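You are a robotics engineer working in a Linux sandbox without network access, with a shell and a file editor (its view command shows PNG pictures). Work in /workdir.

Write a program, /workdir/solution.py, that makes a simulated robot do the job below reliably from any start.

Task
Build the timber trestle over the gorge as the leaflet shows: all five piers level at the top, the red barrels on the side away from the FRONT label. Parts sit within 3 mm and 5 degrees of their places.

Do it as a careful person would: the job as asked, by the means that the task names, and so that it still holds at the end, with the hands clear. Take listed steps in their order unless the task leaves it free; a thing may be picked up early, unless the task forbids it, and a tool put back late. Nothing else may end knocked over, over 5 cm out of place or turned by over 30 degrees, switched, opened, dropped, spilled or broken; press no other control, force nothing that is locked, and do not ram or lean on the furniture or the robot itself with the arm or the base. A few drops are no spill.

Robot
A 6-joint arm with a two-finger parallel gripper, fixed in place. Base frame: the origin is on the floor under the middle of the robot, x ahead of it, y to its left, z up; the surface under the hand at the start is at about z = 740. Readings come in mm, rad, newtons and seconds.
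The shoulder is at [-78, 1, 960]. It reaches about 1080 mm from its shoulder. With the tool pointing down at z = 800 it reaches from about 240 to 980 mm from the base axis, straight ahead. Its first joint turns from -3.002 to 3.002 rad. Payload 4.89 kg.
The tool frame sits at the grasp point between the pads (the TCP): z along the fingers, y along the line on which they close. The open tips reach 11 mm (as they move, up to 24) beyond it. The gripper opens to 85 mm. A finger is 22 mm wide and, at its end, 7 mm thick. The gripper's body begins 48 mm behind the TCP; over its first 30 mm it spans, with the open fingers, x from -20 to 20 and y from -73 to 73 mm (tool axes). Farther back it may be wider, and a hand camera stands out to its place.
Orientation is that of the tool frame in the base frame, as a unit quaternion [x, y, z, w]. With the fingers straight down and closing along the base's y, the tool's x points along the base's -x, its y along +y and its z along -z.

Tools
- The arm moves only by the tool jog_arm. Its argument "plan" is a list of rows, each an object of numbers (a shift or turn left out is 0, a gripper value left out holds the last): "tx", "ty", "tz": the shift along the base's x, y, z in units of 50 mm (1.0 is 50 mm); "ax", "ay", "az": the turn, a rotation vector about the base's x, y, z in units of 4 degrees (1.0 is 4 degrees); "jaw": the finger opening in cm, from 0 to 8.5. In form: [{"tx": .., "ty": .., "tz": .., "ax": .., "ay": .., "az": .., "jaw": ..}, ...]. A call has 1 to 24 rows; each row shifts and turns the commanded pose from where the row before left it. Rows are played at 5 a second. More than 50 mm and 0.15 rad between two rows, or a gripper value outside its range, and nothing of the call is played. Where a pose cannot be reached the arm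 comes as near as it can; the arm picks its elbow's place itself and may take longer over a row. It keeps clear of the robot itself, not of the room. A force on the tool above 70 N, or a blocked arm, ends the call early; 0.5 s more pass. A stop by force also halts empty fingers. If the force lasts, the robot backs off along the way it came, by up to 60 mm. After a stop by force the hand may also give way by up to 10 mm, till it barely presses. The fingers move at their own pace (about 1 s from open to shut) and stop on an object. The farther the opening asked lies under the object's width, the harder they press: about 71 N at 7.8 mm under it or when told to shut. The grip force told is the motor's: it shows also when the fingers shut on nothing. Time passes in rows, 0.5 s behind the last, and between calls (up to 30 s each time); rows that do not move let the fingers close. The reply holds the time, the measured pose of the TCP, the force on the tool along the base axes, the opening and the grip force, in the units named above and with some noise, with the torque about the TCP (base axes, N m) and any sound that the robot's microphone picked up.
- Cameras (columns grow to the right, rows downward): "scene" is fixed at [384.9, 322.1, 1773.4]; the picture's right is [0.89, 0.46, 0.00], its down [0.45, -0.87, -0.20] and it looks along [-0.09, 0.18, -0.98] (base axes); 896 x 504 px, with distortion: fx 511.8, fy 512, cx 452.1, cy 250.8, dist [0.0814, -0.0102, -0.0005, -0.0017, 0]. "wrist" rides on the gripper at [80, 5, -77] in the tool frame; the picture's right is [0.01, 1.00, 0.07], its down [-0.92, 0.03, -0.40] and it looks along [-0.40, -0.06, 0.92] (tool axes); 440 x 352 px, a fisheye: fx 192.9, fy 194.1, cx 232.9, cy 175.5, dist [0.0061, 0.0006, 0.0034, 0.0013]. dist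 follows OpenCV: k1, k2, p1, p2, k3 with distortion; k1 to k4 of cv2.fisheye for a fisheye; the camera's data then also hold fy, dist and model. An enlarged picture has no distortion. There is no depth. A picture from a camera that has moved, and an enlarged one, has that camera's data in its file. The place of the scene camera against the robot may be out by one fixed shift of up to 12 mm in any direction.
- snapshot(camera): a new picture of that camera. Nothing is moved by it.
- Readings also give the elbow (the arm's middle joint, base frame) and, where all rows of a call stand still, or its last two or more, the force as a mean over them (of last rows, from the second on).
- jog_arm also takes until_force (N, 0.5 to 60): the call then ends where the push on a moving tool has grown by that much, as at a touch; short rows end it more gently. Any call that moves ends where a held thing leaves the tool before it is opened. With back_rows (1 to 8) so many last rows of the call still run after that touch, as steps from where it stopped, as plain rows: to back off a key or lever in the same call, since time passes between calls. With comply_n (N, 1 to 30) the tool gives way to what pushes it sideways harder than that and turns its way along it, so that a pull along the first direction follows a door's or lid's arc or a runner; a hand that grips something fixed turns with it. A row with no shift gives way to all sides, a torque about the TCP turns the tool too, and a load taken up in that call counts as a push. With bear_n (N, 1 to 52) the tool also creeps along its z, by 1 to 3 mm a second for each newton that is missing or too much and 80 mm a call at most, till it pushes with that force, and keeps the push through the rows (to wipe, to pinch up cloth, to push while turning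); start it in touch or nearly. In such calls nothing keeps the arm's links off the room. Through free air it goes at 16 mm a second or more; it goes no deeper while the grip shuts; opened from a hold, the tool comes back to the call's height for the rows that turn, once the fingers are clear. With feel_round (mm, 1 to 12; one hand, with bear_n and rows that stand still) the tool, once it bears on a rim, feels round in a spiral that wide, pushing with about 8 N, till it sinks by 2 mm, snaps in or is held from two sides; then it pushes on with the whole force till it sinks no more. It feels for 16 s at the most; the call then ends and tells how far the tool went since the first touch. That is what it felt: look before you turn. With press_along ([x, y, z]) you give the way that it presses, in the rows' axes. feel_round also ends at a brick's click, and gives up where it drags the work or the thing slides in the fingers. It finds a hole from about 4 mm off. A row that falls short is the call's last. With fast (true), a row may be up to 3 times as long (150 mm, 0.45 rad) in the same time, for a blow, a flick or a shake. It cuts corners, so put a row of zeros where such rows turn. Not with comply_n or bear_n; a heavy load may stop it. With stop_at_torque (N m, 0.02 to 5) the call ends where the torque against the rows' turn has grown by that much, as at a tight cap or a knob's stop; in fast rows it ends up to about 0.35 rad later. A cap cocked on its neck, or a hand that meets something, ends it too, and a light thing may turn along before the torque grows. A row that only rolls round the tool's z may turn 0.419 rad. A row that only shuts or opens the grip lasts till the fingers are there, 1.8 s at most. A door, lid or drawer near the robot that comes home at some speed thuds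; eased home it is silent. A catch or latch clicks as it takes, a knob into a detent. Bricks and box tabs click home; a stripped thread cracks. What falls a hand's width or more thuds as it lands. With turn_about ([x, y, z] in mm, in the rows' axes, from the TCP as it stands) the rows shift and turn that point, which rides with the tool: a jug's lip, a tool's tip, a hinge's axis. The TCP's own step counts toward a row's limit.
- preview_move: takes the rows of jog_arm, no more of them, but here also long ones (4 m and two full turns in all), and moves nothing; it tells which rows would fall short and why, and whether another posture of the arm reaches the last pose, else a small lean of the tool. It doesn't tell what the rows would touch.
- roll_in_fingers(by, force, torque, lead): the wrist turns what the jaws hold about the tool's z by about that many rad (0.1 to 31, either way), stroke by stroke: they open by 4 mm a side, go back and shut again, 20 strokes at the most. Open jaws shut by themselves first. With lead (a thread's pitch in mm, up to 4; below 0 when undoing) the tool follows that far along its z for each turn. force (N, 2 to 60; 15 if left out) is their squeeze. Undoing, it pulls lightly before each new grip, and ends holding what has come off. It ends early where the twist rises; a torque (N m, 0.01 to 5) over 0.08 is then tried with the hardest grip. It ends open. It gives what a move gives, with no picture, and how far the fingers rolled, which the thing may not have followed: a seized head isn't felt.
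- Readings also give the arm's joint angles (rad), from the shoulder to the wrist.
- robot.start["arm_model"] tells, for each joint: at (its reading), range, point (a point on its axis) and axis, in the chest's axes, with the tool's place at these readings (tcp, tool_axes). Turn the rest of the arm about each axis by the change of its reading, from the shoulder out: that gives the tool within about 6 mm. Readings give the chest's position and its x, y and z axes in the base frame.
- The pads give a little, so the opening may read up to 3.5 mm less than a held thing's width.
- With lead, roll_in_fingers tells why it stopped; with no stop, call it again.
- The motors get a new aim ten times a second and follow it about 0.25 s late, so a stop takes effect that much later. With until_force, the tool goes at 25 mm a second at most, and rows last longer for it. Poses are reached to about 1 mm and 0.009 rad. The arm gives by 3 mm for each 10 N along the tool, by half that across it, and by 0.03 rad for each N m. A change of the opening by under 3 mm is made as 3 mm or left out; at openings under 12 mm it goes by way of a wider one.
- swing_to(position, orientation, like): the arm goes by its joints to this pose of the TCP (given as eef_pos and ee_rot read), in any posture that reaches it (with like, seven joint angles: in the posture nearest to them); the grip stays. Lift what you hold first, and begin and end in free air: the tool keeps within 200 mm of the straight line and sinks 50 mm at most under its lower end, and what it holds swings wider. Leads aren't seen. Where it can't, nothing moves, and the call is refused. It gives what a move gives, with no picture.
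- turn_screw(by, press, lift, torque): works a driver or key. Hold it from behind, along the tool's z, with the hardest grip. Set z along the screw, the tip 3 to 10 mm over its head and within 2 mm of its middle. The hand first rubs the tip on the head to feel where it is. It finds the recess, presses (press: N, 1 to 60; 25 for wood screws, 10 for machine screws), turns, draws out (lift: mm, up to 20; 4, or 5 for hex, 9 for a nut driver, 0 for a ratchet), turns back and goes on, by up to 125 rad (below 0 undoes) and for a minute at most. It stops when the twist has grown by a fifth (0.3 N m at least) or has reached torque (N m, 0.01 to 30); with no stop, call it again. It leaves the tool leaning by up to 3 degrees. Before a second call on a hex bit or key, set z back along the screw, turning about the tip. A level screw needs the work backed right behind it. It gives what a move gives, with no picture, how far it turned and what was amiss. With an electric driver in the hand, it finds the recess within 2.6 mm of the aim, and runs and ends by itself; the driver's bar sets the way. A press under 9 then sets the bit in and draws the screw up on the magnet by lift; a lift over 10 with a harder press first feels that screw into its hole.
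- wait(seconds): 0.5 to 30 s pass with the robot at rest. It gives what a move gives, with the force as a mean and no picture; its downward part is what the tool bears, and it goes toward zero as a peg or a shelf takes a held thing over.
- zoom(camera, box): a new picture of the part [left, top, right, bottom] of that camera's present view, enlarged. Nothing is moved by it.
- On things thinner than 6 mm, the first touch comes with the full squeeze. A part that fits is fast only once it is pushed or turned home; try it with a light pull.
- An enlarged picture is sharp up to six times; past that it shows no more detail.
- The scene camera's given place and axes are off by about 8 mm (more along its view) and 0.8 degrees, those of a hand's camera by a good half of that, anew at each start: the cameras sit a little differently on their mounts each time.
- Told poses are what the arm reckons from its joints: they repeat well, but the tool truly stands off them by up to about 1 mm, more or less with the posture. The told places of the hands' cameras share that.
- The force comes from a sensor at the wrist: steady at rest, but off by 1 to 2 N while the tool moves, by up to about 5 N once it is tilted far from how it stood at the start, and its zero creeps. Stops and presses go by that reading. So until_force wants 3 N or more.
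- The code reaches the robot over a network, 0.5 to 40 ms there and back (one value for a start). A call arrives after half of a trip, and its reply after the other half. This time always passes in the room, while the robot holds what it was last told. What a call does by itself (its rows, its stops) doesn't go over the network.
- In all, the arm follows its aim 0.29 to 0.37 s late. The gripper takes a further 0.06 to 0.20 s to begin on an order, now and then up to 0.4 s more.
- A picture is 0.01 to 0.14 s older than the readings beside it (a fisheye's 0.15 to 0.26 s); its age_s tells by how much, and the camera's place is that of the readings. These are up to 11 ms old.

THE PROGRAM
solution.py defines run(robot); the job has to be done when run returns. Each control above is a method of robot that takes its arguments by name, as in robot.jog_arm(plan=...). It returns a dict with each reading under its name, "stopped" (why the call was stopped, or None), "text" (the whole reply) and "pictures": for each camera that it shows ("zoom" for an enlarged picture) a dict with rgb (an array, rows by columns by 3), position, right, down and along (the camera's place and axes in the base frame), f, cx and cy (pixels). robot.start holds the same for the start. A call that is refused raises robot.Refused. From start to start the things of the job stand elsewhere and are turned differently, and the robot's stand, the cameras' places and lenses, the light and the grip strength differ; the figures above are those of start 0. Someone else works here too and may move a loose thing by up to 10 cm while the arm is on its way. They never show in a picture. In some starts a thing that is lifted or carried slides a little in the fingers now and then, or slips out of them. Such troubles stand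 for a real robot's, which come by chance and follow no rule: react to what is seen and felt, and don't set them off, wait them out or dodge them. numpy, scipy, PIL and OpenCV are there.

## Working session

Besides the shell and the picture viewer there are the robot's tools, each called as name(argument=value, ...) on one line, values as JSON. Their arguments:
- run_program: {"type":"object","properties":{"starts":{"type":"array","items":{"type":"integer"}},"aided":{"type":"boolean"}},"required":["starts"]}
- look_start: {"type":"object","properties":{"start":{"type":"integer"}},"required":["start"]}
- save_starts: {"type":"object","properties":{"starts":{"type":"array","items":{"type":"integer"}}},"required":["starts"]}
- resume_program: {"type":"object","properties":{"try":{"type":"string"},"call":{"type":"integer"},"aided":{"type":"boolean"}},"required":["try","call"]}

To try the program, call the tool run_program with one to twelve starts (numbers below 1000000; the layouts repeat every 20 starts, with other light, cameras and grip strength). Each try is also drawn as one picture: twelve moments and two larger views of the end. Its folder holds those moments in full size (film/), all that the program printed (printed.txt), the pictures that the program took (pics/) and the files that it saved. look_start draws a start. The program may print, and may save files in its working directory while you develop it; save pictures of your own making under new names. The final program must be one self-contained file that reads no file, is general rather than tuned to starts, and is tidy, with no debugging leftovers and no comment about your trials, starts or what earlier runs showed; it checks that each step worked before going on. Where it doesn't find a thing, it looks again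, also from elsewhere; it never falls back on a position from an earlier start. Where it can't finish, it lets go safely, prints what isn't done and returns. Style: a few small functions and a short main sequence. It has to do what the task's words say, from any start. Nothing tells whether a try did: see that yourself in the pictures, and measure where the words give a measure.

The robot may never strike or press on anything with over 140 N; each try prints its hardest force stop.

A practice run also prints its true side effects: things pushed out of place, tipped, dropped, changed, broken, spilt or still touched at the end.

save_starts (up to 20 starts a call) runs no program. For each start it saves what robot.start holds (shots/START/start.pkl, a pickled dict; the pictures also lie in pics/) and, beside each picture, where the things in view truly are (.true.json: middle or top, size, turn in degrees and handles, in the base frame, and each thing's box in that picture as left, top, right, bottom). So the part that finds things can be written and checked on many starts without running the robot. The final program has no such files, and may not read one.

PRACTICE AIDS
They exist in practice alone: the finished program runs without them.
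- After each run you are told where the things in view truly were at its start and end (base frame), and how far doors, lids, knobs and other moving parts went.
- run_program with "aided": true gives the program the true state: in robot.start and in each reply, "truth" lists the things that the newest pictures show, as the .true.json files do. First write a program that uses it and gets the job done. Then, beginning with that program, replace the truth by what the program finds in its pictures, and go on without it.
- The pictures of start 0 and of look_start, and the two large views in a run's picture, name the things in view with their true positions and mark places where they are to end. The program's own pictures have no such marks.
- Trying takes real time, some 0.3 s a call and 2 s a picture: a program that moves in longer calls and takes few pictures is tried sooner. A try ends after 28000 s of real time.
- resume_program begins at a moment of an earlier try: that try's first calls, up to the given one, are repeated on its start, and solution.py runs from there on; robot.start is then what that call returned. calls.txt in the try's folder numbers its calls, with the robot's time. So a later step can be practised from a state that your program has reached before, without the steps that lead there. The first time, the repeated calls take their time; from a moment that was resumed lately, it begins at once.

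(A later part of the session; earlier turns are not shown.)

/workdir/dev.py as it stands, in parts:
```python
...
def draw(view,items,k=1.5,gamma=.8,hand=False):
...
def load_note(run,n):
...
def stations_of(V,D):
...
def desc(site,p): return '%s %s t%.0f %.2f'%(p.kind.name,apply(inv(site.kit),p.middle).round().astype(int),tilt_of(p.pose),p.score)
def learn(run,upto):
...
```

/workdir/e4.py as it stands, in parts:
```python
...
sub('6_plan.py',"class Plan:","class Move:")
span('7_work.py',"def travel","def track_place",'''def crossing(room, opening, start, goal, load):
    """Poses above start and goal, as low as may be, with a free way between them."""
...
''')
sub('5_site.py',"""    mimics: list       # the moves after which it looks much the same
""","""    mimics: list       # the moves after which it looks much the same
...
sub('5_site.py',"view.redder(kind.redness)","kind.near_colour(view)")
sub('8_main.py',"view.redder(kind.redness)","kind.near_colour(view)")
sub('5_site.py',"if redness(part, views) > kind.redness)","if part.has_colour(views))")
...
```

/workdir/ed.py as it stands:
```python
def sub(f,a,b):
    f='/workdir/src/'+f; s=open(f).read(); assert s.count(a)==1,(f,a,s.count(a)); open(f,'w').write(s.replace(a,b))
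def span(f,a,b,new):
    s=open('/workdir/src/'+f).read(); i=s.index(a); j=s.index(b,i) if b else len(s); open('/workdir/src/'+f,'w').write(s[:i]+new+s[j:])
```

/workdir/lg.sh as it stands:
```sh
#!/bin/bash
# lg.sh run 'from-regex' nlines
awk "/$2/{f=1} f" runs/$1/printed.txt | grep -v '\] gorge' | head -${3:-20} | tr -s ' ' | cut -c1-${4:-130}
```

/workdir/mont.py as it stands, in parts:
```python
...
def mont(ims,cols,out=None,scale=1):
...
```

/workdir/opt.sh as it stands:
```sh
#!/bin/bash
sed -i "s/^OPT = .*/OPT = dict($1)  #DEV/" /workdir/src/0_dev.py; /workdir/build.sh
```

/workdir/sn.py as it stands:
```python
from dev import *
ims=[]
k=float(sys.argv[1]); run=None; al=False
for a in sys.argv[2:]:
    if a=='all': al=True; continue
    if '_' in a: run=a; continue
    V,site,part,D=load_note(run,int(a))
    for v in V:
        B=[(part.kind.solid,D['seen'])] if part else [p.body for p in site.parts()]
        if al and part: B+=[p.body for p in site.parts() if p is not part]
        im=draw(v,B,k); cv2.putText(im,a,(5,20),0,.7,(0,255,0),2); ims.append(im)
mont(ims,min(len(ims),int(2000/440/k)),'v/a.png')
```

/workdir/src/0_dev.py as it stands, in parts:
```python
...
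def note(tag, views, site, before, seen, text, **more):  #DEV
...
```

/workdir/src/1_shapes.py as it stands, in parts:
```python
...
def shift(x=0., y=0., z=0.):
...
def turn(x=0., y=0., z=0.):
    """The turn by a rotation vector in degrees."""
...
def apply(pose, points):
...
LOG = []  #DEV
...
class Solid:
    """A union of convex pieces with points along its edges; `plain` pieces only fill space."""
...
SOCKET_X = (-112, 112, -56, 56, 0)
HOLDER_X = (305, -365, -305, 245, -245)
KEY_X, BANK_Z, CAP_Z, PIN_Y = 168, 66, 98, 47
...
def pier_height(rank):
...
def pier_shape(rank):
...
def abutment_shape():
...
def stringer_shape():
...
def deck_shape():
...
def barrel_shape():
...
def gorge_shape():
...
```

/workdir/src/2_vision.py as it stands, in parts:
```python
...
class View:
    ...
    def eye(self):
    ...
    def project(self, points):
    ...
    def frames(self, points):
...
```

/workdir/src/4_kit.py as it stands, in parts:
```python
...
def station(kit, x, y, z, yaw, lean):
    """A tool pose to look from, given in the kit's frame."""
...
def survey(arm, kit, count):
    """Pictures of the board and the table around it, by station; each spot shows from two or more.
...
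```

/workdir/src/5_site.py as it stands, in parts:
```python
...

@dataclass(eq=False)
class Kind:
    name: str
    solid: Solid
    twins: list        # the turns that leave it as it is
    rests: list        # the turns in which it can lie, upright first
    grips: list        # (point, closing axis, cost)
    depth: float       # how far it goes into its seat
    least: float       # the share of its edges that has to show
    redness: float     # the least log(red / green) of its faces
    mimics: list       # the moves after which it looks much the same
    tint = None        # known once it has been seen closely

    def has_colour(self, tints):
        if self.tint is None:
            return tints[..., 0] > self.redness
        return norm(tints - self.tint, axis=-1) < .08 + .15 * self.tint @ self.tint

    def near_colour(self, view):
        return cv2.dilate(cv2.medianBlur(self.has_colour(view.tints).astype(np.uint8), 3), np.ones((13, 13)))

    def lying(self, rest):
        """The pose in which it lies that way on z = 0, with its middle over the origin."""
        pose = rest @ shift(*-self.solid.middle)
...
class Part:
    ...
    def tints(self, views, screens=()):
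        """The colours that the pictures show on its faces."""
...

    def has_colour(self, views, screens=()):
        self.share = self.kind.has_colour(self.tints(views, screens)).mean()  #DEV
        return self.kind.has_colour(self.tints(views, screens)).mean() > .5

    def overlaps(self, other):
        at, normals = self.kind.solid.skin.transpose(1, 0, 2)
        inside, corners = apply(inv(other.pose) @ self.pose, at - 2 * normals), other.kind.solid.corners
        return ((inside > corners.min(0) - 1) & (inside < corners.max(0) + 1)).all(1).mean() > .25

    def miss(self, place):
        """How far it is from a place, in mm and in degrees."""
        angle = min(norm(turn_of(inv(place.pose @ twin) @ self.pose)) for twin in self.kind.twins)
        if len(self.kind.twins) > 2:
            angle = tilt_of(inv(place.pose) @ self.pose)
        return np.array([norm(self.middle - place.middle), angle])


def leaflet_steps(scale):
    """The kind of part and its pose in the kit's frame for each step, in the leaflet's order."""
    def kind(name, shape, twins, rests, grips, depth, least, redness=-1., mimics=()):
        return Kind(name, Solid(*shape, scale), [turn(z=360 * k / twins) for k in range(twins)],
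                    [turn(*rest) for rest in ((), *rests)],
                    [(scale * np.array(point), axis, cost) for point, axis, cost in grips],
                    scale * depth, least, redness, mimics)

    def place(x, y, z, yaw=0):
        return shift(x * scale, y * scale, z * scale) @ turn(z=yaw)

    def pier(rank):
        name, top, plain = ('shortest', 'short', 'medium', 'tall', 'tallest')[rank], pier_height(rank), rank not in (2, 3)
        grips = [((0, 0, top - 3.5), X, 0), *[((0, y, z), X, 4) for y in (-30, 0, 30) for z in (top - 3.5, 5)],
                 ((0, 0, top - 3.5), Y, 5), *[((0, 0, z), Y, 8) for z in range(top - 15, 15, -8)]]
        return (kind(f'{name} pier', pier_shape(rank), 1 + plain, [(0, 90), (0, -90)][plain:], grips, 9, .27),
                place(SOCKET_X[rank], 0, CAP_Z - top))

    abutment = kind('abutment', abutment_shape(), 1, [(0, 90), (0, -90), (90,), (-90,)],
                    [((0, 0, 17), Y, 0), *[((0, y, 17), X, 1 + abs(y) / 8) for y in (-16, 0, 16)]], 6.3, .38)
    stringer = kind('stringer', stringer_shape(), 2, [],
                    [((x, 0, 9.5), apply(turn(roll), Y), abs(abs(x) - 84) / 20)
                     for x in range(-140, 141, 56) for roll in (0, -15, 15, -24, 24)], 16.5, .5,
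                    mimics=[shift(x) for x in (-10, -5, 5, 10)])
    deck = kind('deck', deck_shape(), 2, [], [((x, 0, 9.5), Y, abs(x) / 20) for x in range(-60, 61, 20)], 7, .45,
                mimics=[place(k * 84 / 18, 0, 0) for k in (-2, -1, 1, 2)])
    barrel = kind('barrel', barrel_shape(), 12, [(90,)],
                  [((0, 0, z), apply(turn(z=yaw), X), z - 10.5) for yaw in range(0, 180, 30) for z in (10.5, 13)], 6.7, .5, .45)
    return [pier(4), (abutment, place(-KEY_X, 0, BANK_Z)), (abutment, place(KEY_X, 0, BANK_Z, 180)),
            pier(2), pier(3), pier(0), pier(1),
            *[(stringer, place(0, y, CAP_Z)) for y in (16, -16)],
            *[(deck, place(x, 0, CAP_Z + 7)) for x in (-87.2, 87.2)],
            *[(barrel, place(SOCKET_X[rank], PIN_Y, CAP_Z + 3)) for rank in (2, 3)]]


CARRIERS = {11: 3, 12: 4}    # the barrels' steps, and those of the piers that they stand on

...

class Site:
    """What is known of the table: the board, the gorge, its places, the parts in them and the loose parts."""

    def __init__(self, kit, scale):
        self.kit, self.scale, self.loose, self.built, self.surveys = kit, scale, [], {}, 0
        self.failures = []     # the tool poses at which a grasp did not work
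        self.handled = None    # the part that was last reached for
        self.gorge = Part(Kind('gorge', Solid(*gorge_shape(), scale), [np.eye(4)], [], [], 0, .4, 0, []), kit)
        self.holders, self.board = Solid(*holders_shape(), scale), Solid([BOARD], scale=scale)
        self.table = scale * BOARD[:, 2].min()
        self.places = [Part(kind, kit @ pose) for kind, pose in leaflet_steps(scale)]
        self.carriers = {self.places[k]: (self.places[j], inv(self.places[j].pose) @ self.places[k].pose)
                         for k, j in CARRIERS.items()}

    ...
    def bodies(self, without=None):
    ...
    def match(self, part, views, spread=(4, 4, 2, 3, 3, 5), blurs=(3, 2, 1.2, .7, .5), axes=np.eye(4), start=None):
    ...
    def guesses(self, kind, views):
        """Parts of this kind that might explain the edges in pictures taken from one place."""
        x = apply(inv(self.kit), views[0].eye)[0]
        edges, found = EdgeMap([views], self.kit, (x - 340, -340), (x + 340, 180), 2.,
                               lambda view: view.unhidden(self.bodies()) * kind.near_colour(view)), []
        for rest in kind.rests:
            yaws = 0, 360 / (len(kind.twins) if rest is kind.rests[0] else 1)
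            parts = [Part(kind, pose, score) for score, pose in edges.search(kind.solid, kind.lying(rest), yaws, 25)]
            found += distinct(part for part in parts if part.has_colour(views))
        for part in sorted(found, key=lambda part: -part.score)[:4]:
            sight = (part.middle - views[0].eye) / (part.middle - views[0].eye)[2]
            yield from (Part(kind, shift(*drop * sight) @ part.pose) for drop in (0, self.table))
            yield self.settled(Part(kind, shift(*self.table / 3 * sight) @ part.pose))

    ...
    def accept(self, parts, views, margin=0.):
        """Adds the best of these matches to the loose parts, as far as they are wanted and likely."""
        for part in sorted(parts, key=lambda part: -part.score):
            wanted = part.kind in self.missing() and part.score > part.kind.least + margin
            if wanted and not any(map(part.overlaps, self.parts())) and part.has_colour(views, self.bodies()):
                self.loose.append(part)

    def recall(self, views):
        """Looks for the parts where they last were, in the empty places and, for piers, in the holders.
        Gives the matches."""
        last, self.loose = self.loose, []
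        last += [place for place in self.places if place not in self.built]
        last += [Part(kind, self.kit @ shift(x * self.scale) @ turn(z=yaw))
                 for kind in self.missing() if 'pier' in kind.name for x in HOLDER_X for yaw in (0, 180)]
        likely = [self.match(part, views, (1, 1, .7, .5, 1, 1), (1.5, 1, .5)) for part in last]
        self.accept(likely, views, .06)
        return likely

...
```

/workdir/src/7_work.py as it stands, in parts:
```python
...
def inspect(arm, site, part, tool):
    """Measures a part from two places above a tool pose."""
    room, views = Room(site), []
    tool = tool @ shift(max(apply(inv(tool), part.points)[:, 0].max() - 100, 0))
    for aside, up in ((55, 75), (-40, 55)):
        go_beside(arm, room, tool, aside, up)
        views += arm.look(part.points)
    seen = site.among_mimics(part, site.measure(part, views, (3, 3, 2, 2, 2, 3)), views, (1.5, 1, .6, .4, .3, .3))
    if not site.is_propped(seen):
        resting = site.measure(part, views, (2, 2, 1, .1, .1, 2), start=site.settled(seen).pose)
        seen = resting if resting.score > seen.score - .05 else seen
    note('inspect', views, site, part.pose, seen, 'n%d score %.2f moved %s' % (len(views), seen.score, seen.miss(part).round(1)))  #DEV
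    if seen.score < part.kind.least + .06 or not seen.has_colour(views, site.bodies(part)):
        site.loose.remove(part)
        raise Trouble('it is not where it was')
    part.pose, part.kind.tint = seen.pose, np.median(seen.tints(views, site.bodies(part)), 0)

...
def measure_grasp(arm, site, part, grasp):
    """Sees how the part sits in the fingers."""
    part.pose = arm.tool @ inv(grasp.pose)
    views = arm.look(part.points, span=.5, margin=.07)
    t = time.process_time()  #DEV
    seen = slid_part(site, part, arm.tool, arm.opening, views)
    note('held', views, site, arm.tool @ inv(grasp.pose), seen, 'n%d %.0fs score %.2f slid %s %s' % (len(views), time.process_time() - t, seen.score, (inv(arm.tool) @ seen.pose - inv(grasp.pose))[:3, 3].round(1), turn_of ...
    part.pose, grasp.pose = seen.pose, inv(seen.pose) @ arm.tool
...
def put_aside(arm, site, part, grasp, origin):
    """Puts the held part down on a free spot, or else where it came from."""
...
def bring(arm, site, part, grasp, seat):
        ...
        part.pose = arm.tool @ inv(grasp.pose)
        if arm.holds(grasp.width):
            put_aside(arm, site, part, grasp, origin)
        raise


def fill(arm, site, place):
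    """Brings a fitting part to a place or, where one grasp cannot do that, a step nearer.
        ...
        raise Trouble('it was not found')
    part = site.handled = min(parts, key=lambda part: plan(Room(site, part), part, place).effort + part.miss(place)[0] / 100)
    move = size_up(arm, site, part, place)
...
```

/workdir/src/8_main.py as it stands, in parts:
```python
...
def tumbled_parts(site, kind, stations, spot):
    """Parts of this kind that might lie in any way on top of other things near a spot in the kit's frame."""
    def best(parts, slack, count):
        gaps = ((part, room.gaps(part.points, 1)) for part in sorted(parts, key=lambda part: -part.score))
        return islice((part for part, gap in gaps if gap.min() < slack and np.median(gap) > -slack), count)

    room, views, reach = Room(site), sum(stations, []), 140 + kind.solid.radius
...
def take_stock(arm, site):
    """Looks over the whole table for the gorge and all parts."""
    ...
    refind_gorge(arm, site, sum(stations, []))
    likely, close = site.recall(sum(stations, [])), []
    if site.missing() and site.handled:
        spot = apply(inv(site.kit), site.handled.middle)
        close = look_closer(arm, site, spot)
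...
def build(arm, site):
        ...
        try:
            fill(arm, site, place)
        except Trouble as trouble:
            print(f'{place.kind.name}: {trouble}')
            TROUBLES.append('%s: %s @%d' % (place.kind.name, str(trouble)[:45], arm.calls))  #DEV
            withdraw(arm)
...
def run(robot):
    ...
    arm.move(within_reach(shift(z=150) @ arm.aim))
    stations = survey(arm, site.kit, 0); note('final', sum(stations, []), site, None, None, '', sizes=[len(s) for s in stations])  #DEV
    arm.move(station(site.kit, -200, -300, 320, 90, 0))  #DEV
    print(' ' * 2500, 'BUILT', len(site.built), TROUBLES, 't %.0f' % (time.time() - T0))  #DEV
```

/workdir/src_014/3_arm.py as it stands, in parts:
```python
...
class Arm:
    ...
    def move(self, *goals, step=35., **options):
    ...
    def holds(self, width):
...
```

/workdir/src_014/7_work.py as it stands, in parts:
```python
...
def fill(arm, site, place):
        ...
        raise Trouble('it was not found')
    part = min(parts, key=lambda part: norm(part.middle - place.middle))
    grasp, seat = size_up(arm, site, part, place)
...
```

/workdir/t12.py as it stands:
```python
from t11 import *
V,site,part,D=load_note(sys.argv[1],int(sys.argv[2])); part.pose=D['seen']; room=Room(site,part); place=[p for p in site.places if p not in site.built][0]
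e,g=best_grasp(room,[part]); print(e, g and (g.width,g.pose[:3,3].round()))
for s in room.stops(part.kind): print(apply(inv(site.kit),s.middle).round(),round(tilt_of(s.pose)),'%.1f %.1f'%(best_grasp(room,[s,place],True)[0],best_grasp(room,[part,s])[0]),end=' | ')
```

```bash
cd /workdir && export OMP_NUM_THREADS=1 OPENBLAS_NUM_THREADS=1; cat > e5.py <<'E'
from ed import *
span('5_site.py',"@dataclass(eq=False)\nclass Kind","    def near_colour",'''@dataclass(eq=False)
class Kind:
    name: str
    solid: Solid
    least: float           # the share of its edges that has to show
    depth: float = 0.      # how far it goes into its seat
    grips: tuple = ()      # (point, closing axis, cost)
    layer: int = 0         # parts of a higher layer cover it
    symmetry: int = 1      # about its z
    topples: tuple = ()    # rotation vectors of the other ways in which it can lie
    mimics: tuple = ()     # moves after which it looks much the same
    redness: float = -1.   # the least log(red / green) of its faces
    hue_play: float = .11  # how far the light shifts its tint
    tint = None            # known once it has been seen closely

    def __post_init__(self):
        self.twins = [turn(z=360 * k / self.symmetry) for k in range(self.symmetry)]
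        self.rests = [turn(*rest) for rest in ((), *self.topples)]

    def has_colour(self, tints):
        return (tints[..., 0] > self.redness) & (self.tint is None or norm(tints - self.tint, axis=-1) < self.hue_play)

''')
span('5_site.py',"def leaflet_steps","CARRIERS =",'''def leaflet_steps(scale):
    """The kind of part and its pose in the kit's frame for each step, in the leaflet's order."""
    def kind(name, shape, least, depth, grips, **more):
        grips = [(scale * np.array(point), axis, cost) for point, axis, cost in grips]
        return Kind(name, Solid(*shape, scale), least, scale * depth, grips, **more)

    def place(x, y, z, yaw=0):
        return shift(x * scale, y * scale, z * scale) @ turn(z=yaw)

    def pier(rank):
        name, top, plain = ('shortest', 'short', 'medium', 'tall', 'tallest')[rank], pier_height(rank), rank not in (2, 3)
        grips = [((0, 0, top - 3.5), X, 0), *[((0, y, z), X, 4) for y in (-30, 0, 30) for z in (top - 3.5, 5)],
                 ((0, 0, top - 3.5), Y, 5), *[((0, 0, z), Y, 8) for z in range(top - 15, 15, -8)]]
        return (kind(f'{name} pier', pier_shape(rank), .27, 9, grips, symmetry=1 + plain, topples=[(0, 90), (0, -90)][plain:]),
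                place(SOCKET_X[rank], 0, CAP_Z - top))

    abutment = kind('abutment', abutment_shape(), .38, 6.3,
                    [((0, 0, 17), Y, 0), *[((0, y, 17), X, 1 + abs(y) / 8) for y in (-16, 0, 16)]],
                    topples=[(0, 90), (0, -90), (90,), (-90,)], hue_play=.2)
    stringer = kind('stringer', stringer_shape(), .5, 16.5,
                    [((x, 0, 9.5), apply(turn(roll), Y), abs(abs(x) - 84) / 20)
                     for x in range(-140, 141, 56) for roll in (0, -15, 15, -24, 24)],
                    layer=1, symmetry=2, mimics=[shift(x) for x in (-10, -5, 5, 10)], hue_play=.18)
    deck = kind('deck', deck_shape(), .45, 7, [((x, 0, 9.5), Y, abs(x) / 20) for x in range(-60, 61, 20)],
                layer=2, symmetry=2, mimics=[place(k * 84 / 18, 0, 0) for k in (-2, -1, 1, 2)], hue_play=.15)
    barrel = kind('barrel', barrel_shape(), .5, 6.7,
                  [((0, 0, z), apply(turn(z=yaw), X), z - 10.5) for yaw in range(0, 180, 30) for z in (10.5, 13)],
                  layer=2, symmetry=12, topples=[(90,)], redness=.45, hue_play=.7)
    return [pier(4), (abutment, place(-KEY_X, 0, BANK_Z)), (abutment, place(KEY_X, 0, BANK_Z, 180)),
            pier(2), pier(3), pier(0), pier(1),
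            *[(stringer, place(0, y, CAP_Z)) for y in (16, -16)],
            *[(deck, place(x, 0, CAP_Z + 7)) for x in (-87.2, 87.2)],
            *[(barrel, place(SOCKET_X[rank], PIN_Y, CAP_Z + 3)) for rank in (2, 3)]]


''')
sub('5_site.py',"Kind('gorge', Solid(*gorge_shape(), scale), [np.eye(4)], [], [], 0, .4, 0, [])","Kind('gorge', Solid(*gorge_shape(), scale), .4)")
sub('5_site.py',"return self.kind.has_colour(self.tints(views, screens)).mean() > .5","return self.kind.has_colour(self.tints(views, screens)).mean() > .45")
sub('5_site.py',"if len(self.kind.twins) > 2:","if self.kind.symmetry > 2:")
sub('5_site.py',"(len(kind.twins) if rest is kind.rests[0] else 1)","(kind.symmetry if rest is kind.rests[0] else 1)")
sub('5_site.py',"""    def recall(self, views):""","""    def check_built(self, views):
        \"\"\"Empties the places of the top layer whose parts are no longer seen in them.\"\"\"
        top = max((place.kind.layer for place in self.built), default=0)
        for place, part in list(self.built.items()):
            seen = self.match(part, views, *UNMOVED)
            if part.kind.layer == top and (seen.score < .9 * part.kind.least or seen.miss(place)[0] > 2.8):
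                print('  unbuilt', part.kind.name, seen.score, seen.miss(place))  #DEV
                del self.built[place]

    def recall(self, views):""")
sub('5_site.py',"self.match(part, views, (1, 1, .7, .5, 1, 1), (1.5, 1, .5))","self.match(part, views, *UNMOVED)")
sub('5_site.py',"class Site:","UNMOVED = (1, 1, .7, .5, 1, 1), (1.5, 1, .5)    # the spread and blurs for a part that should be where it was\n\n\nclass Site:")
sub('8_main.py',"    likely, close =","    site.check_built(sum(stations, []))\n    likely, close =")
sub('8_main.py',"""            fill(arm, site, place)
""","""            fill(arm, site, place)
            if len(site.built) == len(site.places) and tries[place] < 4:
                take_stock(arm, site)
""")
sub('8_main.py',"""    stations = survey(arm, site.kit, 0); note('final', sum(stations, []), site, None, None, '', sizes=[len(s) for s in stations])  #DEV
    arm.move(station(site.kit, -200, -300, 320, 90, 0))  #DEV
""","")
sub('8_main.py',"""        return islice((part for part, gap in gaps if gap.min() < slack and np.median(gap) > -slack), count)
""","""        return islice((part for part, gap in gaps if gap.min() < slack and np.median(gap) > -slack), count)
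""")
E
python3 e5.py; cat > t13.py <<'E'
from dev import *
A=sys.argv[1:]
for run,n in zip(A[::2],A[1::2]):
    n=int(n); learn(run,n)
    V,site,_,D=load_note(run,n); st=stations_of(V,D); kind=[p for p in site.places if p not in site.built][0].kind
    if 'spot' in D: spot=D['spot']
    else:
        p=[p for p in site.loose if p.kind is kind][0]; site.loose.remove(p); spot=apply(inv(site.kit),p.middle)
        st=sorted(st,key=lambda s:norm(apply(inv(site.kit),s[0].eye)-spot))[:3]
    t=time.time(); R=tumbled_parts(site,kind,st,spot); print(run,n,'%.0fs'%(time.time()-t),[desc(site,p)[-28:]+' c%d'%(p.has_colour(V,site.bodies())*0+100*p.share) for p in R])
    found,rough=LOG[-1]; print('  ',[desc(site,p)[-25:] for p in sorted(found,key=lambda p:-p.score)[:2]],' '.join('%d'%(100*p.score) for p in rough))
E
python3 t13.py 015_start25 34 015_start25 37 015_start3 33 & python3 t13.py 015_start28 4 015_start0 29 015_start3 36; wait; python3 t12.py 015_start28 5 >/dev/null
```

```text
015_start25 34 15s [' pier [-29  -4  35] t49 0.41 c85', ' pier [-29  -4  35] t49 0.41 c85', ' pier [-26  -4  34] t64 0.26 c82']
   ['er [-29  -6  29] t49 0.26', 'r [-27 -13  37] t151 0.24'] 52 30 35 22 21 53 29 38 22 21 39 39 35 39 30 40 19 33 42 35 31 32 23 19 24 32 28 21 39 25
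015_start25 37 14s [' pier [-29  -4  34] t48 0.40 c85', ' pier [-29  -4  34] t48 0.40 c85', 't pier [-10   3  18] t4 0.27 c75']
   ['er [-28  -6  29] t49 0.25', 'r [-25   6  26] t150 0.23'] 49 30 32 26 31 32 32 24 35 26 22 48 26 28 36 30 35 25 30 28 26 39 17 21 31 26 35 18 22 23
015_start3 33 12s ['ier [  12 -150   31] t6 0.26 c13', 'er [ -23 -145   21] t10 0.26 c11', 'er [ -68 -139   59] t74 0.24 c29']
   [' -31 -141   37] t145 0.26', '[ -11 -141   46] t85 0.25'] 29 37 38 36 29 17 28 37 36 33 35 33 36 26 34 23 38 26 31 37 23 14 41 36 27 27 30 26 18 33
015_start28 4 22s ['pier [-11   6  35] t107 0.43 c87', 'pier [-11   6  35] t107 0.43 c87', 'pier [-11   6  35] t107 0.42 c87']
   ['r [-11   7  36] t109 0.37', 'er [-13   5  34] t99 0.30'] 56 55 55 55 56 55 55 56 34 55 54 55 35 29 54 35 36 48 31 56 24 24 20 33 33 28 21 55 33 23
015_start0 29 11s ['er [  30 -117   16] t91 0.47 c73', 'er [  30 -117   16] t91 0.43 c75', 'er [  30 -116   17] t91 0.41 c73']
   ['  44 -117   27] t160 0.31', '[  31 -114   20] t90 0.29'] 43 60 46 39 38 45 60 60 42 41 56 37 21 44 59 39 30 32 41 29 24 20 37 39 43 58 22 25 25 25
015_start3 36 13s ['r [-313   86   22] t158 0.28 c26', 'r [-349   86   24] t158 0.28 c23', 'r [-289   86   23] t158 0.28 c27']
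   ['-344   80   37] t145 0.27', '-296   83   37] t145 0.27'] 41 37 36 41 43 39 31 35 26 31 28 34 34 35 26 30 34 40 26 39 23 38 37 42 35 41 36 32 36 33
```

```bash
cd /workdir && export OMP_NUM_THREADS=1 OPENBLAS_NUM_THREADS=1; cat > e6.py <<'E'
from ed import *
span('5_site.py',"    def has_colour(self, views","    def overlaps",'''    def colour_share(self, views, screens=()):
        return self.kind.has_colour(self.tints(views, screens)).mean()

''')
sub('5_site.py',"if part.has_colour(views))","if part.colour_share(views) > .35)")
sub('5_site.py',"part.has_colour(views, self.bodies()):","part.colour_share(views, self.bodies()) > .45:")
sub('7_work.py',"not seen.has_colour(views, site.bodies(part)):","seen.colour_share(views, site.bodies(part)) < .35:")
sub('8_main.py',"""        return islice((part for part, gap in gaps if gap.min() < slack and np.median(gap) > -slack), count)
""","""        return islice((part for part, gap in gaps
                       if gap.min() < slack and np.median(gap) > -slack and part.colour_share(views) > .35), count)
""")
span('5_site.py',"        last, self.loose = self.loose, []","        self.accept(likely",'''        empty = [place for place in self.places if place not in self.built]
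        held = [Part(place.kind, self.kit @ shift(x * self.scale) @ turn(z=yaw))
                for place in empty if 'pier' in place.kind.name for x in HOLDER_X for yaw in (0, 180)]
        known, self.loose = self.loose, []
        likely = [self.match(part, views, *UNMOVED) for part in known + empty + held]
        for part in likely[:len(known)]:
            part.score *= 1.15
''')
sub('5_site.py',"        self.handled = None    # the part that was last reached for\n","        self.left_at = None    # where a part last left the fingers\n")
sub('7_work.py',"part = site.handled = min","part = min")
sub('8_main.py',"and site.handled:","and site.left_at is not None:")
sub('8_main.py',"site.handled.middle","site.left_at")
sub('7_work.py',"""        part.pose = arm.tool @ inv(grasp.pose)
        if arm.holds(grasp.width):
            put_aside(arm, site, part, grasp, origin)
        raise
""","""        if arm.holds(grasp.width):
            put_aside(arm, site, part, grasp, origin)
        raise
    finally:
        site.left_at = apply(arm.tool @ inv(grasp.pose), part.kind.solid.middle)
""")
E
python3 e6.py; sed -i "s/(p.has_colour(V,site.bodies())\*0+100\*p.share)/(100*p.colour_share(V,site.bodies()))/" t13.py; python3 t13.py 015_start3 33; ./opt.sh "drop=[(0,3,4,5,6),(1,2),(7,8),(9,10),(11,12)], tries=5"
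```

```text
015_start3 33 11s ['pier [  4 -24 104] t146 0.27 c48', 'ort pier [53 23 97] t44 0.22 c33', 'rt pier [15  0 49] t150 0.20 c72']
   [' -31 -141   37] t145 0.26', '[ -11 -141   46] t85 0.25'] 29 21 19 21 23 23 28 25 22 21 13 36 18 25 24 19 20 17 22 21 21 14 33 24 19 24 28 31 23 20
1398 solution.py
```

run_program(starts=[28,25,3,22])

```text
start 28: the program ran to its end; ended at 272 s after 276 calls; force stops 0; side effects: none; picture: runs/016_start28/film.png
truly, at the start (base frame, mm): shortest timber pier middle [592.0, 608.0, 773.0], turned 173.0 degrees; medium timber pier middle [11.0, 683.0, 787.0], turned -7.0 degrees; tallest timber pier middle [67.0, 670.0, 796.0], turned 173.0 degrees; tall timber pier middle [535.0, 620.0, 793.0], turned -7.0 degrees; short timber pier middle [-47.0, 683.0, 779.0], turned 173.0 degrees; stone abutment middle [58.0, 507.0, 775.0], turned -44.0 degrees; long stringer middle [270.0, 553.0, 757.0], turned 168.0 degrees; track deck middle [-94.0, 760.0, 750.0], turned 86.0 degrees; red water barrel middle [-28.0, 541.0, 761.0], turned 63.0 degrees; stone abutment middle [655.0, 449.0, 775.0], turned -52.0 degrees; long stringer middle [295.0, 485.0, 757.0], turned -18.0 degrees; track deck middle [677.0, 599.0, 758.0], turned -121.0 degrees; red water barrel middle [587.0, 488.0, 761.0], turned -177.0 degrees; plaster gorge middle [301.0, 642.0, 786.0], turned -7.0 degrees; trestle kit board middle [294.0, 585.0, 751.0], turned -7.0 degrees; trestle leaflet middle [222.0, 899.0, 875.0], turned -15.0 degrees
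truly, at the end (base frame, mm): shortest timber pier middle [592.0, 608.0, 773.0], turned 173.0 degrees; medium timber pier middle [11.0, 683.0, 787.0], turned -7.0 degrees; tallest timber pier middle [266.0, 549.0, 767.0], turned 76.0 degrees; tall timber pier middle [535.0, 620.0, 793.0], turned -7.0 degrees; short timber pier middle [-47.0, 683.0, 779.0], turned 173.0 degrees; stone abutment middle [58.0, 507.0, 775.0], turned -44.0 degrees; long stringer middle [270.0, 553.0, 757.0], turned 168.0 degrees; track deck middle [-94.0, 760.0, 750.0], turned 86.0 degrees; red water barrel middle [-28.0, 541.0, 761.0], turned 63.0 degrees; stone abutment middle [655.0, 449.0, 775.0], turned -52.0 degrees; long stringer middle [295.0, 485.0, 757.0], turned -18.0 degrees; track deck middle [677.0, 599.0, 758.0], turned -121.0 degrees; red water barrel middle [587.0, 488.0, 761.0], turned -177.0 degrees
                                                                                                                                                                                                                                                                                                                                                                                                                                                                                                                                                                                                                                                                                                                                                                                                                                                                                                                                                                                                                                                                                                                                                                                                                                                                                                                                                                                                                                                                                                                                             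                                                                                                                                                                                                                                                                                                                                                                                                                                                                                                                                                                                                                                                                                                                                                                                                     BUILT 0 ['tallest pier: practice drop @70', 'tallest pier: the hand cannot get at it @129', 'tallest pier: the hand cannot get at it @166', 'tallest pier: the hand cannot get at it @203', 'tallest pier: the hand cannot get at it @240'] t 474

start 25: the program ran to its end; ended at 972 s after 900 calls; force stops 0; side effects: trestle deck1 was dropped, not set down; picture: runs/016_start25/film.png
truly, at the start (base frame, mm): shortest timber pier middle [668.0, 482.0, 777.0], turned 172.0 degrees; medium timber pier middle [87.0, 573.0, 791.0], turned -8.0 degrees; tallest timber pier middle [143.0, 558.0, 800.0], turned 172.0 degrees; tall timber pier middle [612.0, 496.0, 797.0], turned -8.0 degrees; short timber pier middle [29.0, 575.0, 783.0], turned 172.0 degrees; stone abutment middle [-16.0, 412.0, 779.0], turned -43.0 degrees; long stringer middle [596.0, 268.0, 752.0], turned -7.0 degrees; track deck middle [82.0, 471.0, 762.0], turned 172.0 degrees; red water barrel middle [36.0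, 423.0, 765.0], turned -32.0 degrees; stone abutment middle [768.0, 373.0, 770.0], turned 178.0 degrees; long stringer middle [352.0, 379.0, 761.0], turned -7.0 degrees; track deck middle [627.0, 377.0, 762.0], turned 171.0 degrees; red water barrel middle [671.0, 321.0, 765.0], turned 117.0 degrees; plaster gorge middle [377.0, 524.0, 790.0], turned -8.0 degrees; trestle kit board middle [369.0, 467.0, 755.0], turned -8.0 degrees; trestle leaflet middle [443.0, 752.0, 879.0], turned -10.0 degrees
truly, at the end (base frame, mm): shortest timber pier middle [270.0, 540.0, 833.0], turned 172.0 degrees; medium timber pier middle [325.0, 539.0, 824.0], turned -8.0 degrees; tallest timber pier middle [377.0, 524.0, 810.0], turned 172.0 degrees; tall timber pier middle [431.0, 522.0, 818.0], turned -8.0 degrees; short timber pier middle [484.0, 508.0, 827.0], turned 172.0 degrees; stone abutment middle [217.0, 547.0, 842.0], turned 172.0 degrees; long stringer middle [375.0, 509.0, 856.0], turned -8.0 degrees; track deck middle [294.0, 536.0, 863.0], turned 172.0 degrees; stone abutment middle [538.0, 501.0, 842.0], turned -8.0 degrees; long stringer middle [380.0, 539.0, 856.0], turned -8.0 degrees; track deck middle [446.0, 427.0, 762.0], turned 172.0 degrees; red water barrel middle [659.0, 292.0, 762.0], turned 156.0 degrees
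                                                                                                                                                                                                                                                                                                                                                                                                                                                                                                                                                                                                                                                                                                                                                                                                                                                                                                                                                                                                                                                                                                                                                                                                                                                                                                                                                                                                                                                                                                                                                                                                                                                                                                                                                                                                                                                                                                                                                                                                                                                                                                                                                                                                                                            BUILT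 10 ['abutment: practice drop @128', 'short pier: practice drop @319', 'stringer: practice drop @476', 'stringer: it is not where it was @540', 'deck: practice drop @684', 'deck: the hand cannot get at it @747', 'deck: the hand cannot get at it @786', 'deck: the hand cannot get at it @825', 'deck: the hand cannot get at it @864'] t 1216

start 3: the program ran to its end; ended at 836 s after 747 calls; force stops 0; side effects: trestle stringer0 was dropped, not set down; picture: runs/016_start3/film.png
truly, at the start (base frame, mm): shortest timber pier middle [537.0, 728.0, 765.0], turned -178.0 degrees; medium timber pier middle [-63.0, 714.0, 780.0], turned 2.0 degrees; tallest timber pier middle [-4.0, 709.0, 789.0], turned -178.0 degrees; tall timber pier middle [478.0, 732.0, 786.0], turned 2.0 degrees; short timber pier middle [-122.0, 705.0, 771.0], turned -178.0 degrees; stone abutment middle [200.0, 535.0, 767.0], turned 71.0 degrees; long stringer middle [236.0, 604.0, 749.0], turned -175.0 degrees; track deck middle [-163.0, 536.0, 748.0], turned 76.0 degrees; red water barrel middle [-78.0, 546.0, 753.0], turned 125.0 degrees; stone abutment middle [416.0, 530.0, 767.0], turned 66.0 degrees; long stringer middle [242.0, 572.0, 749.0], turned -178.0 degrees; track deck middle [616.0, 679.0, 750.0], turned 57.0 degrees; red water barrel middle [500.0, 643.0, 753.0], turned -70.0 degrees
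truly, at the end (base frame, mm): shortest timber pier middle [127.0, 714.0, 822.0], turned -178.0 degrees; medium timber pier middle [182.0, 723.0, 813.0], turned 2.0 degrees; tallest timber pier middle [237.0, 718.0, 799.0], turned -178.0 degrees; tall timber pier middle [292.0, 725.0, 807.0], turned 2.0 degrees; short timber pier middle [347.0, 721.0, 816.0], turned -178.0 degrees; stone abutment middle [402.0, 723.0, 832.0], turned 2.0 degrees; long stringer middle [234.0, 620.0, 748.0], turned 8.0 degrees; track deck middle [-163.0, 536.0, 748.0], turned 76.0 degrees; red water barrel middle [-78.0, 546.0, 753.0], turned 125.0 degrees; stone abutment middle [71.0, 712.0, 832.0], turned -178.0 degrees; long stringer middle [237.0, 734.0, 846.0], turned 2.0 degrees; track deck middle [616.0, 679.0, 750.0], turned 57.0 degrees; red water barrel middle [500.0, 643.0, 753.0], turned -70.0 degrees
                                                                                                                                                                                                                                                                                                                                                                                                                                                                                                                                                                                                                                                                                                                                                                                                                                                                                                                                                                                                                                                                                                                                                                                                                                                                                                                                                                                                                                                                                                                                                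                                                                                                                                                                                                                                                                                                                                                                                                                                                                                                                                                                                                                                                                                                            BUILT 8 ['abutment: practice drop @99', 'medium pier: practice drop @227', 'stringer: practice drop @412', 'stringer: it is not where it was @508', 'stringer: the hand cannot get at it @569', 'stringer: the hand cannot get at it @610', 'stringer: it is not where it was @651', 'stringer: the hand cannot get at it @712'] t 1121

start 22: the program did not end by itself; ended at 787 s after 676 calls; force stops 0; side effects: trestle stringer0 was dropped, not set down; picture: runs/016_start22/film.png
truly, at the start (base frame, mm): shortest timber pier middle [684.0, 524.0, 768.0], turned 166.0 degrees; medium timber pier middle [118.0, 671.0, 783.0], turned -14.0 degrees; tallest timber pier middle [172.0, 651.0, 791.0], turned 166.0 degrees; tall timber pier middle [629.0, 543.0, 788.0], turned -14.0 degrees; short timber pier middle [61.0, 679.0, 774.0], turned 166.0 degrees; stone abutment middle [64.0, 470.0, 770.0], turned -169.0 degrees; long stringer middle [258.0, 425.0, 753.0], turned 174.0 degrees; track deck middle [99.0, 558.0, 754.0], turned 149.0 degrees; red water barrel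 middle [51.0, 515.0, 756.0], turned -97.0 degrees; stone abutment middle [606.0, 311.0, 767.0], turned 20.0 degrees; long stringer middle [355.0, 459.0, 753.0], turned 164.0 degrees; track deck middle [661.0, 423.0, 754.0], turned 156.0 degrees; red water barrel middle [712.0, 496.0, 756.0], turned 92.0 degrees; plaster gorge middle [400.0, 594.0, 782.0], turned -14.0 degrees; trestle kit board middle [386.0, 539.0, 747.0], turned -14.0 degrees; trestle leaflet middle [494.0, 831.0, 871.0], turned -8.0 degrees
truly, at the end (base frame, mm): shortest timber pier middle [296.0, 621.0, 824.0], turned 166.0 degrees; medium timber pier middle [350.0, 614.0, 815.0], turned -14.0 degrees; tallest timber pier middle [401.0, 595.0, 801.0], turned 166.0 degrees; tall timber pier middle [454.0, 587.0, 809.0], turned -14.0 degrees; short timber pier middle [505.0, 569.0, 818.0], turned 166.0 degrees; stone abutment middle [557.0, 556.0, 834.0], turned -14.0 degrees; long stringer middle [260.0, 414.0, 751.0], turned 177.0 degrees; track deck middle [99.0, 558.0, 754.0], turned 149.0 degrees; red water barrel middle [51.0, 515.0, 756.0], turned -97.0 degrees; stone abutment middle [244.0, 634.0, 834.0], turned 166.0 degrees; long stringer middle [404.0, 610.0, 847.0], turned 166.0 degrees; track deck middle [661.0, 423.0, 754.0], turned 156.0 degrees; red water barrel middle [712.0, 496.0, 756.0], turned 92.0 degrees; trestle kit board middle [386.0, 539.0, 747.0], turned -14.0 degrees; plaster gorge middle [400.0, 594.0, 782.0], turned -14.0 degrees
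 -0.17
  hover: off [0.9 0.2]  down: off [0.3 0.3 0.1] [ 0.4 -0.  -0. ] [0.8, 0.0, 0.4] 9: the force on
  [53] inspect n2 score 0.42 moved [0.7 0.3]
  [54] gorge n1 score 0.65 off [-0.   0.4  0. ] -0.03
  miss [0.4 0.3]
stringer call 500 t 842
  plan: width 9.6 cost 0.0 at [-80.   0.   3.] lean 0 -> 0, to place [0. 0.]
  mimics 0.83 0.61 0.61 0.83 0.54
  [55] inspect n4 score 0.81 moved [0.4 0.3]
  width 9.6 of 9.6, force 37
  [56] held n4 3s score 0.83 slid [ 1.6 -0.1 -1. ] [-0.4  0.4  0.1]
  [57] gorge n2 score 0.74 off [-0.3 -0.8  0.1] 0.15
  hover: off [0.5 0.9]  down: off [-0.   0.2  1.2] [ 0.  0. -0.] [0.3, 0.1, 0.4] 13: the force o
  mimics 0.77 0.78 0.78 0.66 0.67
  [58] inspect n4 score 0.78 moved [4.7 0.3]
  [59] gorge n2 score 0.76 off [ 1.   1.  -0.1] -0.07
  miss [5.5 0.4]
stringer call 535 t 880
  plan: width 9.6 cost 0.0 at [-80.   0.   3.] lean 0 -> 0, to place [0. 0.]
  mimics 0.61 0.51 0.67 0.67 0.64
  [60] inspect n4 score 0.67 moved [3.6 0.1]
  plan: width 9.6 cost 1.5 at [-80.   0.   6.] lean 0 -> 0, to place [0. 0.]
  mimics 0.68 0.49 0.48 0.60 0.66
  [61] inspect n4 score 0.68 moved [0.6 0.1]
  width 9.6 of 9.6, force 37
  [62] held n4 3s score 0.78 slid [ 0.8  0.1 -0.2] [-0.3  0.2  0.1]
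  [63] gorge n2 score 0.71 off [-1.  -0.8  0. ] 0.07
  hover: off [0.1 0.5]  down: off [-0.1  0.1  4.2] [-0.2 -0.4  0. ] [0.7, -0.1, 1.1] 12: the force o
  [64] held n4 3s score 0.82 slid [-9.1  0.1 -4.4] [-0.3 -3.1 -0.1]
  [65] gorge n2 score 0.73 off [-0.3  0.1 -0.1] 0.01
  hover: off [0.1 0.7]  down: off [-0.3  0.7  0.2] [ 0.1 -0.5 -0.1] [0.0, -2.2, 7.5] 
  mimics 0.67 0.71 0.63 0.66 0.59
  [66] inspect n4 score 0.71 moved [8.3 0.5]
  [67] gorge n2 score 0.72 off [0.1 0.6 0. ] 0.01
  miss [8.2 0.5]
stringer call 590 t 932
  plan: width 9.6 cost 0.0 at [-80.   0.   3.] lean 1 -> 0, to place [0. 0.]
  mimics 0.78 0.54 0.60 0.77 0.79
  [68] inspect n4 score 0.79 moved [7.8 0.2]
  plan: width 9.6 cost 0.0 at [-80.   0.   3.] lean 0 -> 0, to place [0. 0.]
  mimics 0.69 0.69 0.61 0.69 0.60
  [69] inspect n4 score 0.69 moved [0.4 0.1]
  [70] gorge n2 score 0.75 off [ 0.2 -0.3  0.1] -0.01
  miss [1.1 0.5]
stringer call 606 t 941
  plan: width 9.6 cost 0.0 at [-80.   0.   3.] lean 1 -> 0, to place [0. 0.]
  mimics 0.86 0.68 0.67 0.62 0.68
  [71] inspect n4 score 0.85 moved [1.2 0.7]
  width 9.6 of 9.6, force 37
  !! at [ -17. -189.  111.] 0.0 37.8 None
stringer: practice drop
  [72] survey 
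  gorge in survey 0.65 [0.3 0.1]
  [73] close [ -96. -199.   90.]
```

```bash
cd /workdir && export OMP_NUM_THREADS=1 OPENBLAS_NUM_THREADS=1; python3 sn.py 1.0 016_start22 58 66
```

```text
(no output)
```

View /workdir/v/a.png

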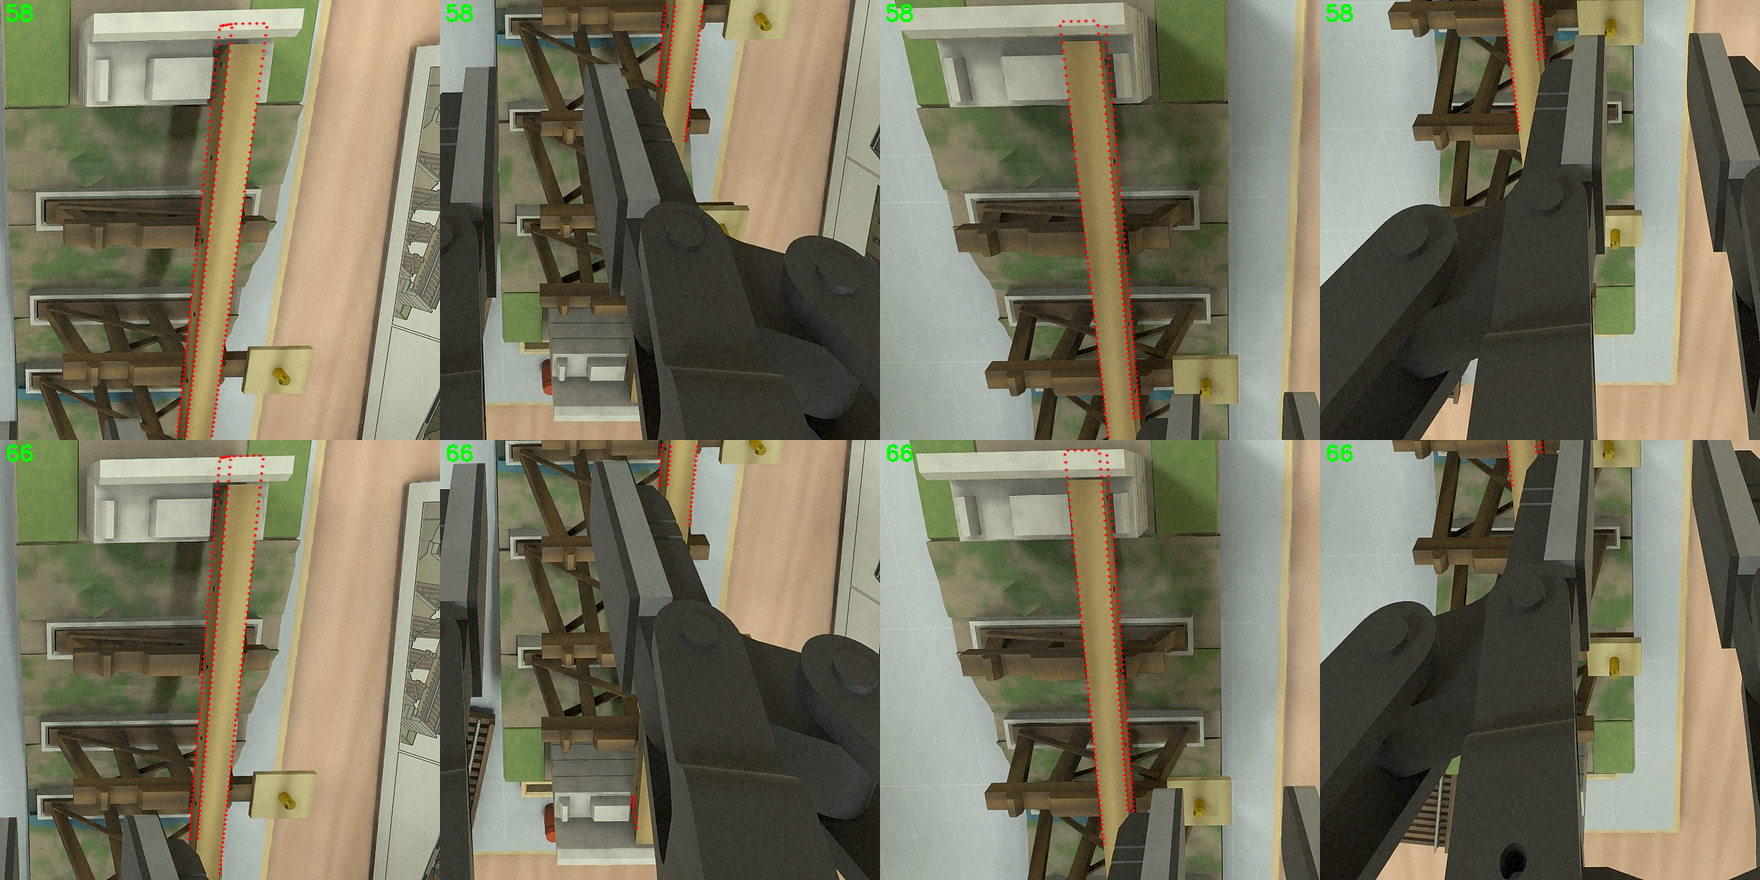

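```bash
cd /workdir && export OMP_NUM_THREADS=1 OPENBLAS_NUM_THREADS=1; ./lg.sh 016_start28 '!! at' 8 150 | grep -v 'survey'; ./lg.sh 016_start25 'stringer: practice' 24 150 | grep -v 'survey\|mimic'; ./lg.sh 016_start25 'deck: practice' 10 150 | grep -v 'survey'; ./lg.sh 016_start3 'stringer: practice' 50 150 | grep -v 'survey\|mimic\|hover\|held\|width'
```

```text
 !! at [ 26. -87. 144.] 0.0 65.4 None
tallest pier: practice drop
 [4] close [ 26. -87. 91.]
missing [] [('tallest pier', [-23.0, -97.0, 16.0], 90, 0.56)]
tallest pier call 125 t 366
 [5] inspect n2 score 0.61 moved [0.4 0.2]
stringer: practice drop
 [53] close [ 1. -55. 118.]
missing [] [('stringer', [1.0, -89.0, 2.0], 7, 0.54)]
stringer call 533 t 769
 plan: width 9.6 cost 6.3 at [27. 0. 6.] lean 7 -> 0, to place [0. 0.]
 [54] inspect n4 score 0.54 moved [1.8 3.2]
stringer: it is not where it was
 [56] close [ 1. -55. 118.]
missing [] [('stringer', [-1.0, -89.0, 5.0], 0, 0.58)]
stringer call 597 t 878
 plan: width 9.6 cost 4.8 at [27. 0. 3.] lean 0 -> 0, to place [0. 0.]
 [57] inspect n4 score 0.69 moved [1.8 0.4]
 width 9.6 of 9.6, force 28
 [58] held n4 3s score 0.83 slid [ 0.2 0.6 -0.8] [ 0.1 0.5 -0.1]
 hover: off [0.7 0.5] down: off [-0.6 0.6 -1.2] [-0. -0.1 0.1] [0.8, 0.7, 3.7] 
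 [60] inspect n4 score 0.71 moved [1.7 0.3]
 miss [1.9 0.4]
deck: practice drop
 [69] close [ 83. -85. 124.]
missing [] [('deck', [82.0, -86.0, 6.0], 0, 0.61)]
deck call 741 t 1104
 mimics 0.62 0.55 0.48 0.49 0.56
 [70] inspect n4 score 0.62 moved [0.6 0.3]
deck: the hand cannot get at it
stringer: practice drop
 [45] close [ 9. -120. 136.]
missing [] [('stringer', [-2.0, -122.0, 14.0], 12, 0.73)]
stringer call 465 t 768
 [46] inspect n4 score 0.87 moved [0.7 1.7]
 [49] inspect n4 score 0.74 moved [0.8 0.7]
 miss [0.3 0.7]
stringer call 501 t 817
 [51] inspect n4 score 0.05 moved [0.2 0.9]
stringer: it is not where it was
 [53] close [ 0. 16. 133.]
missing [] [('stringer', [-7.0, -98.0, 5.0], 91, 0.68)]
stringer call 561 t 911
 [54] inspect n6 score 0.66 moved [1.3 1. ]
stringer: the hand cannot get at it
missing [] []
stringer call 602 t 942
 [56] inspect n6 score 0.68 moved [1. 0.2]
stringer: the hand cannot get at it
missing [] []
stringer call 643 t 965
 [58] inspect n6 score 0.53 moved [1.3 0. ]
stringer: it is not where it was
 [60] close [ 0. 16. 133.]
missing [] [('stringer', [-6.0, -97.0, 6.0], 91, 0.71)]
stringer call 704 t 1087
 [61] inspect n6 score 0.67 moved [1.2 0.9]
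stringer: the hand cannot get at it
```

```bash
cd /workdir && export OMP_NUM_THREADS=1 OPENBLAS_NUM_THREADS=1; sed -i "s/best_grasp(room,\[s,place\],True)\[0\],best_grasp(room,\[part,s\])\[0\]/easiest(room,s,place,True).effort,easiest(room,part,s).effort/" t12.py; python3 t12.py 016_start28 5; cat > t17.py <<'E'
from dev import *
ims=[]
for run,n in (('016_start3',54),('016_start3',46)):
    V,site,p,D=load_note(run,n); p.pose=D['seen']
    ends=apply(p.pose,np.array([(160,0,6),(-160,0,6)])*site.scale)
    for v in V:
        for e in ends:
            if v.frames(e) and norm(e-v.eye)<250:
                k=240/(22*v.f/norm(e-v.eye)); im=draw(v,[],k); ims.append(cv2.getRectSubPix(im,(480,480),tuple(map(float,(v.project(e)+.5)*k))))
mont(ims,4,'v/a.png')
E
python3 t17.py
```

```text
inf None
[ 211. -190.   44.] 0 -0.8 inf | [-365. -159.   44.] 0 -0.7 inf | [ 196. -144.   44.] 0 -0.5 inf | [ 242. -190.   44.] 0 -0.7 inf | [ 211. -182.   44.] 0 -0.8 inf | [-365. -159.   44.] 0 -0.7 inf | [ 196. -144.   44.] 0 -0.5 inf | [ 242. -190.   44.] 0 -0.7 inf | [ 234. -182.    4.] 90 22.4 inf | [ 242. -190.    4.] 90 25.7 inf | [ 227. -182.    4.] 90 18.9 inf | [ 257. -190.    4.] 90 21.3 inf | [ 250. -190.    4.] 90 23.8 inf | [ 257. -182.    4.] 90 inf inf | [ 227. -190.    4.] 90 inf inf | [ 257. -190.    4.] 90 inf inf | 
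```

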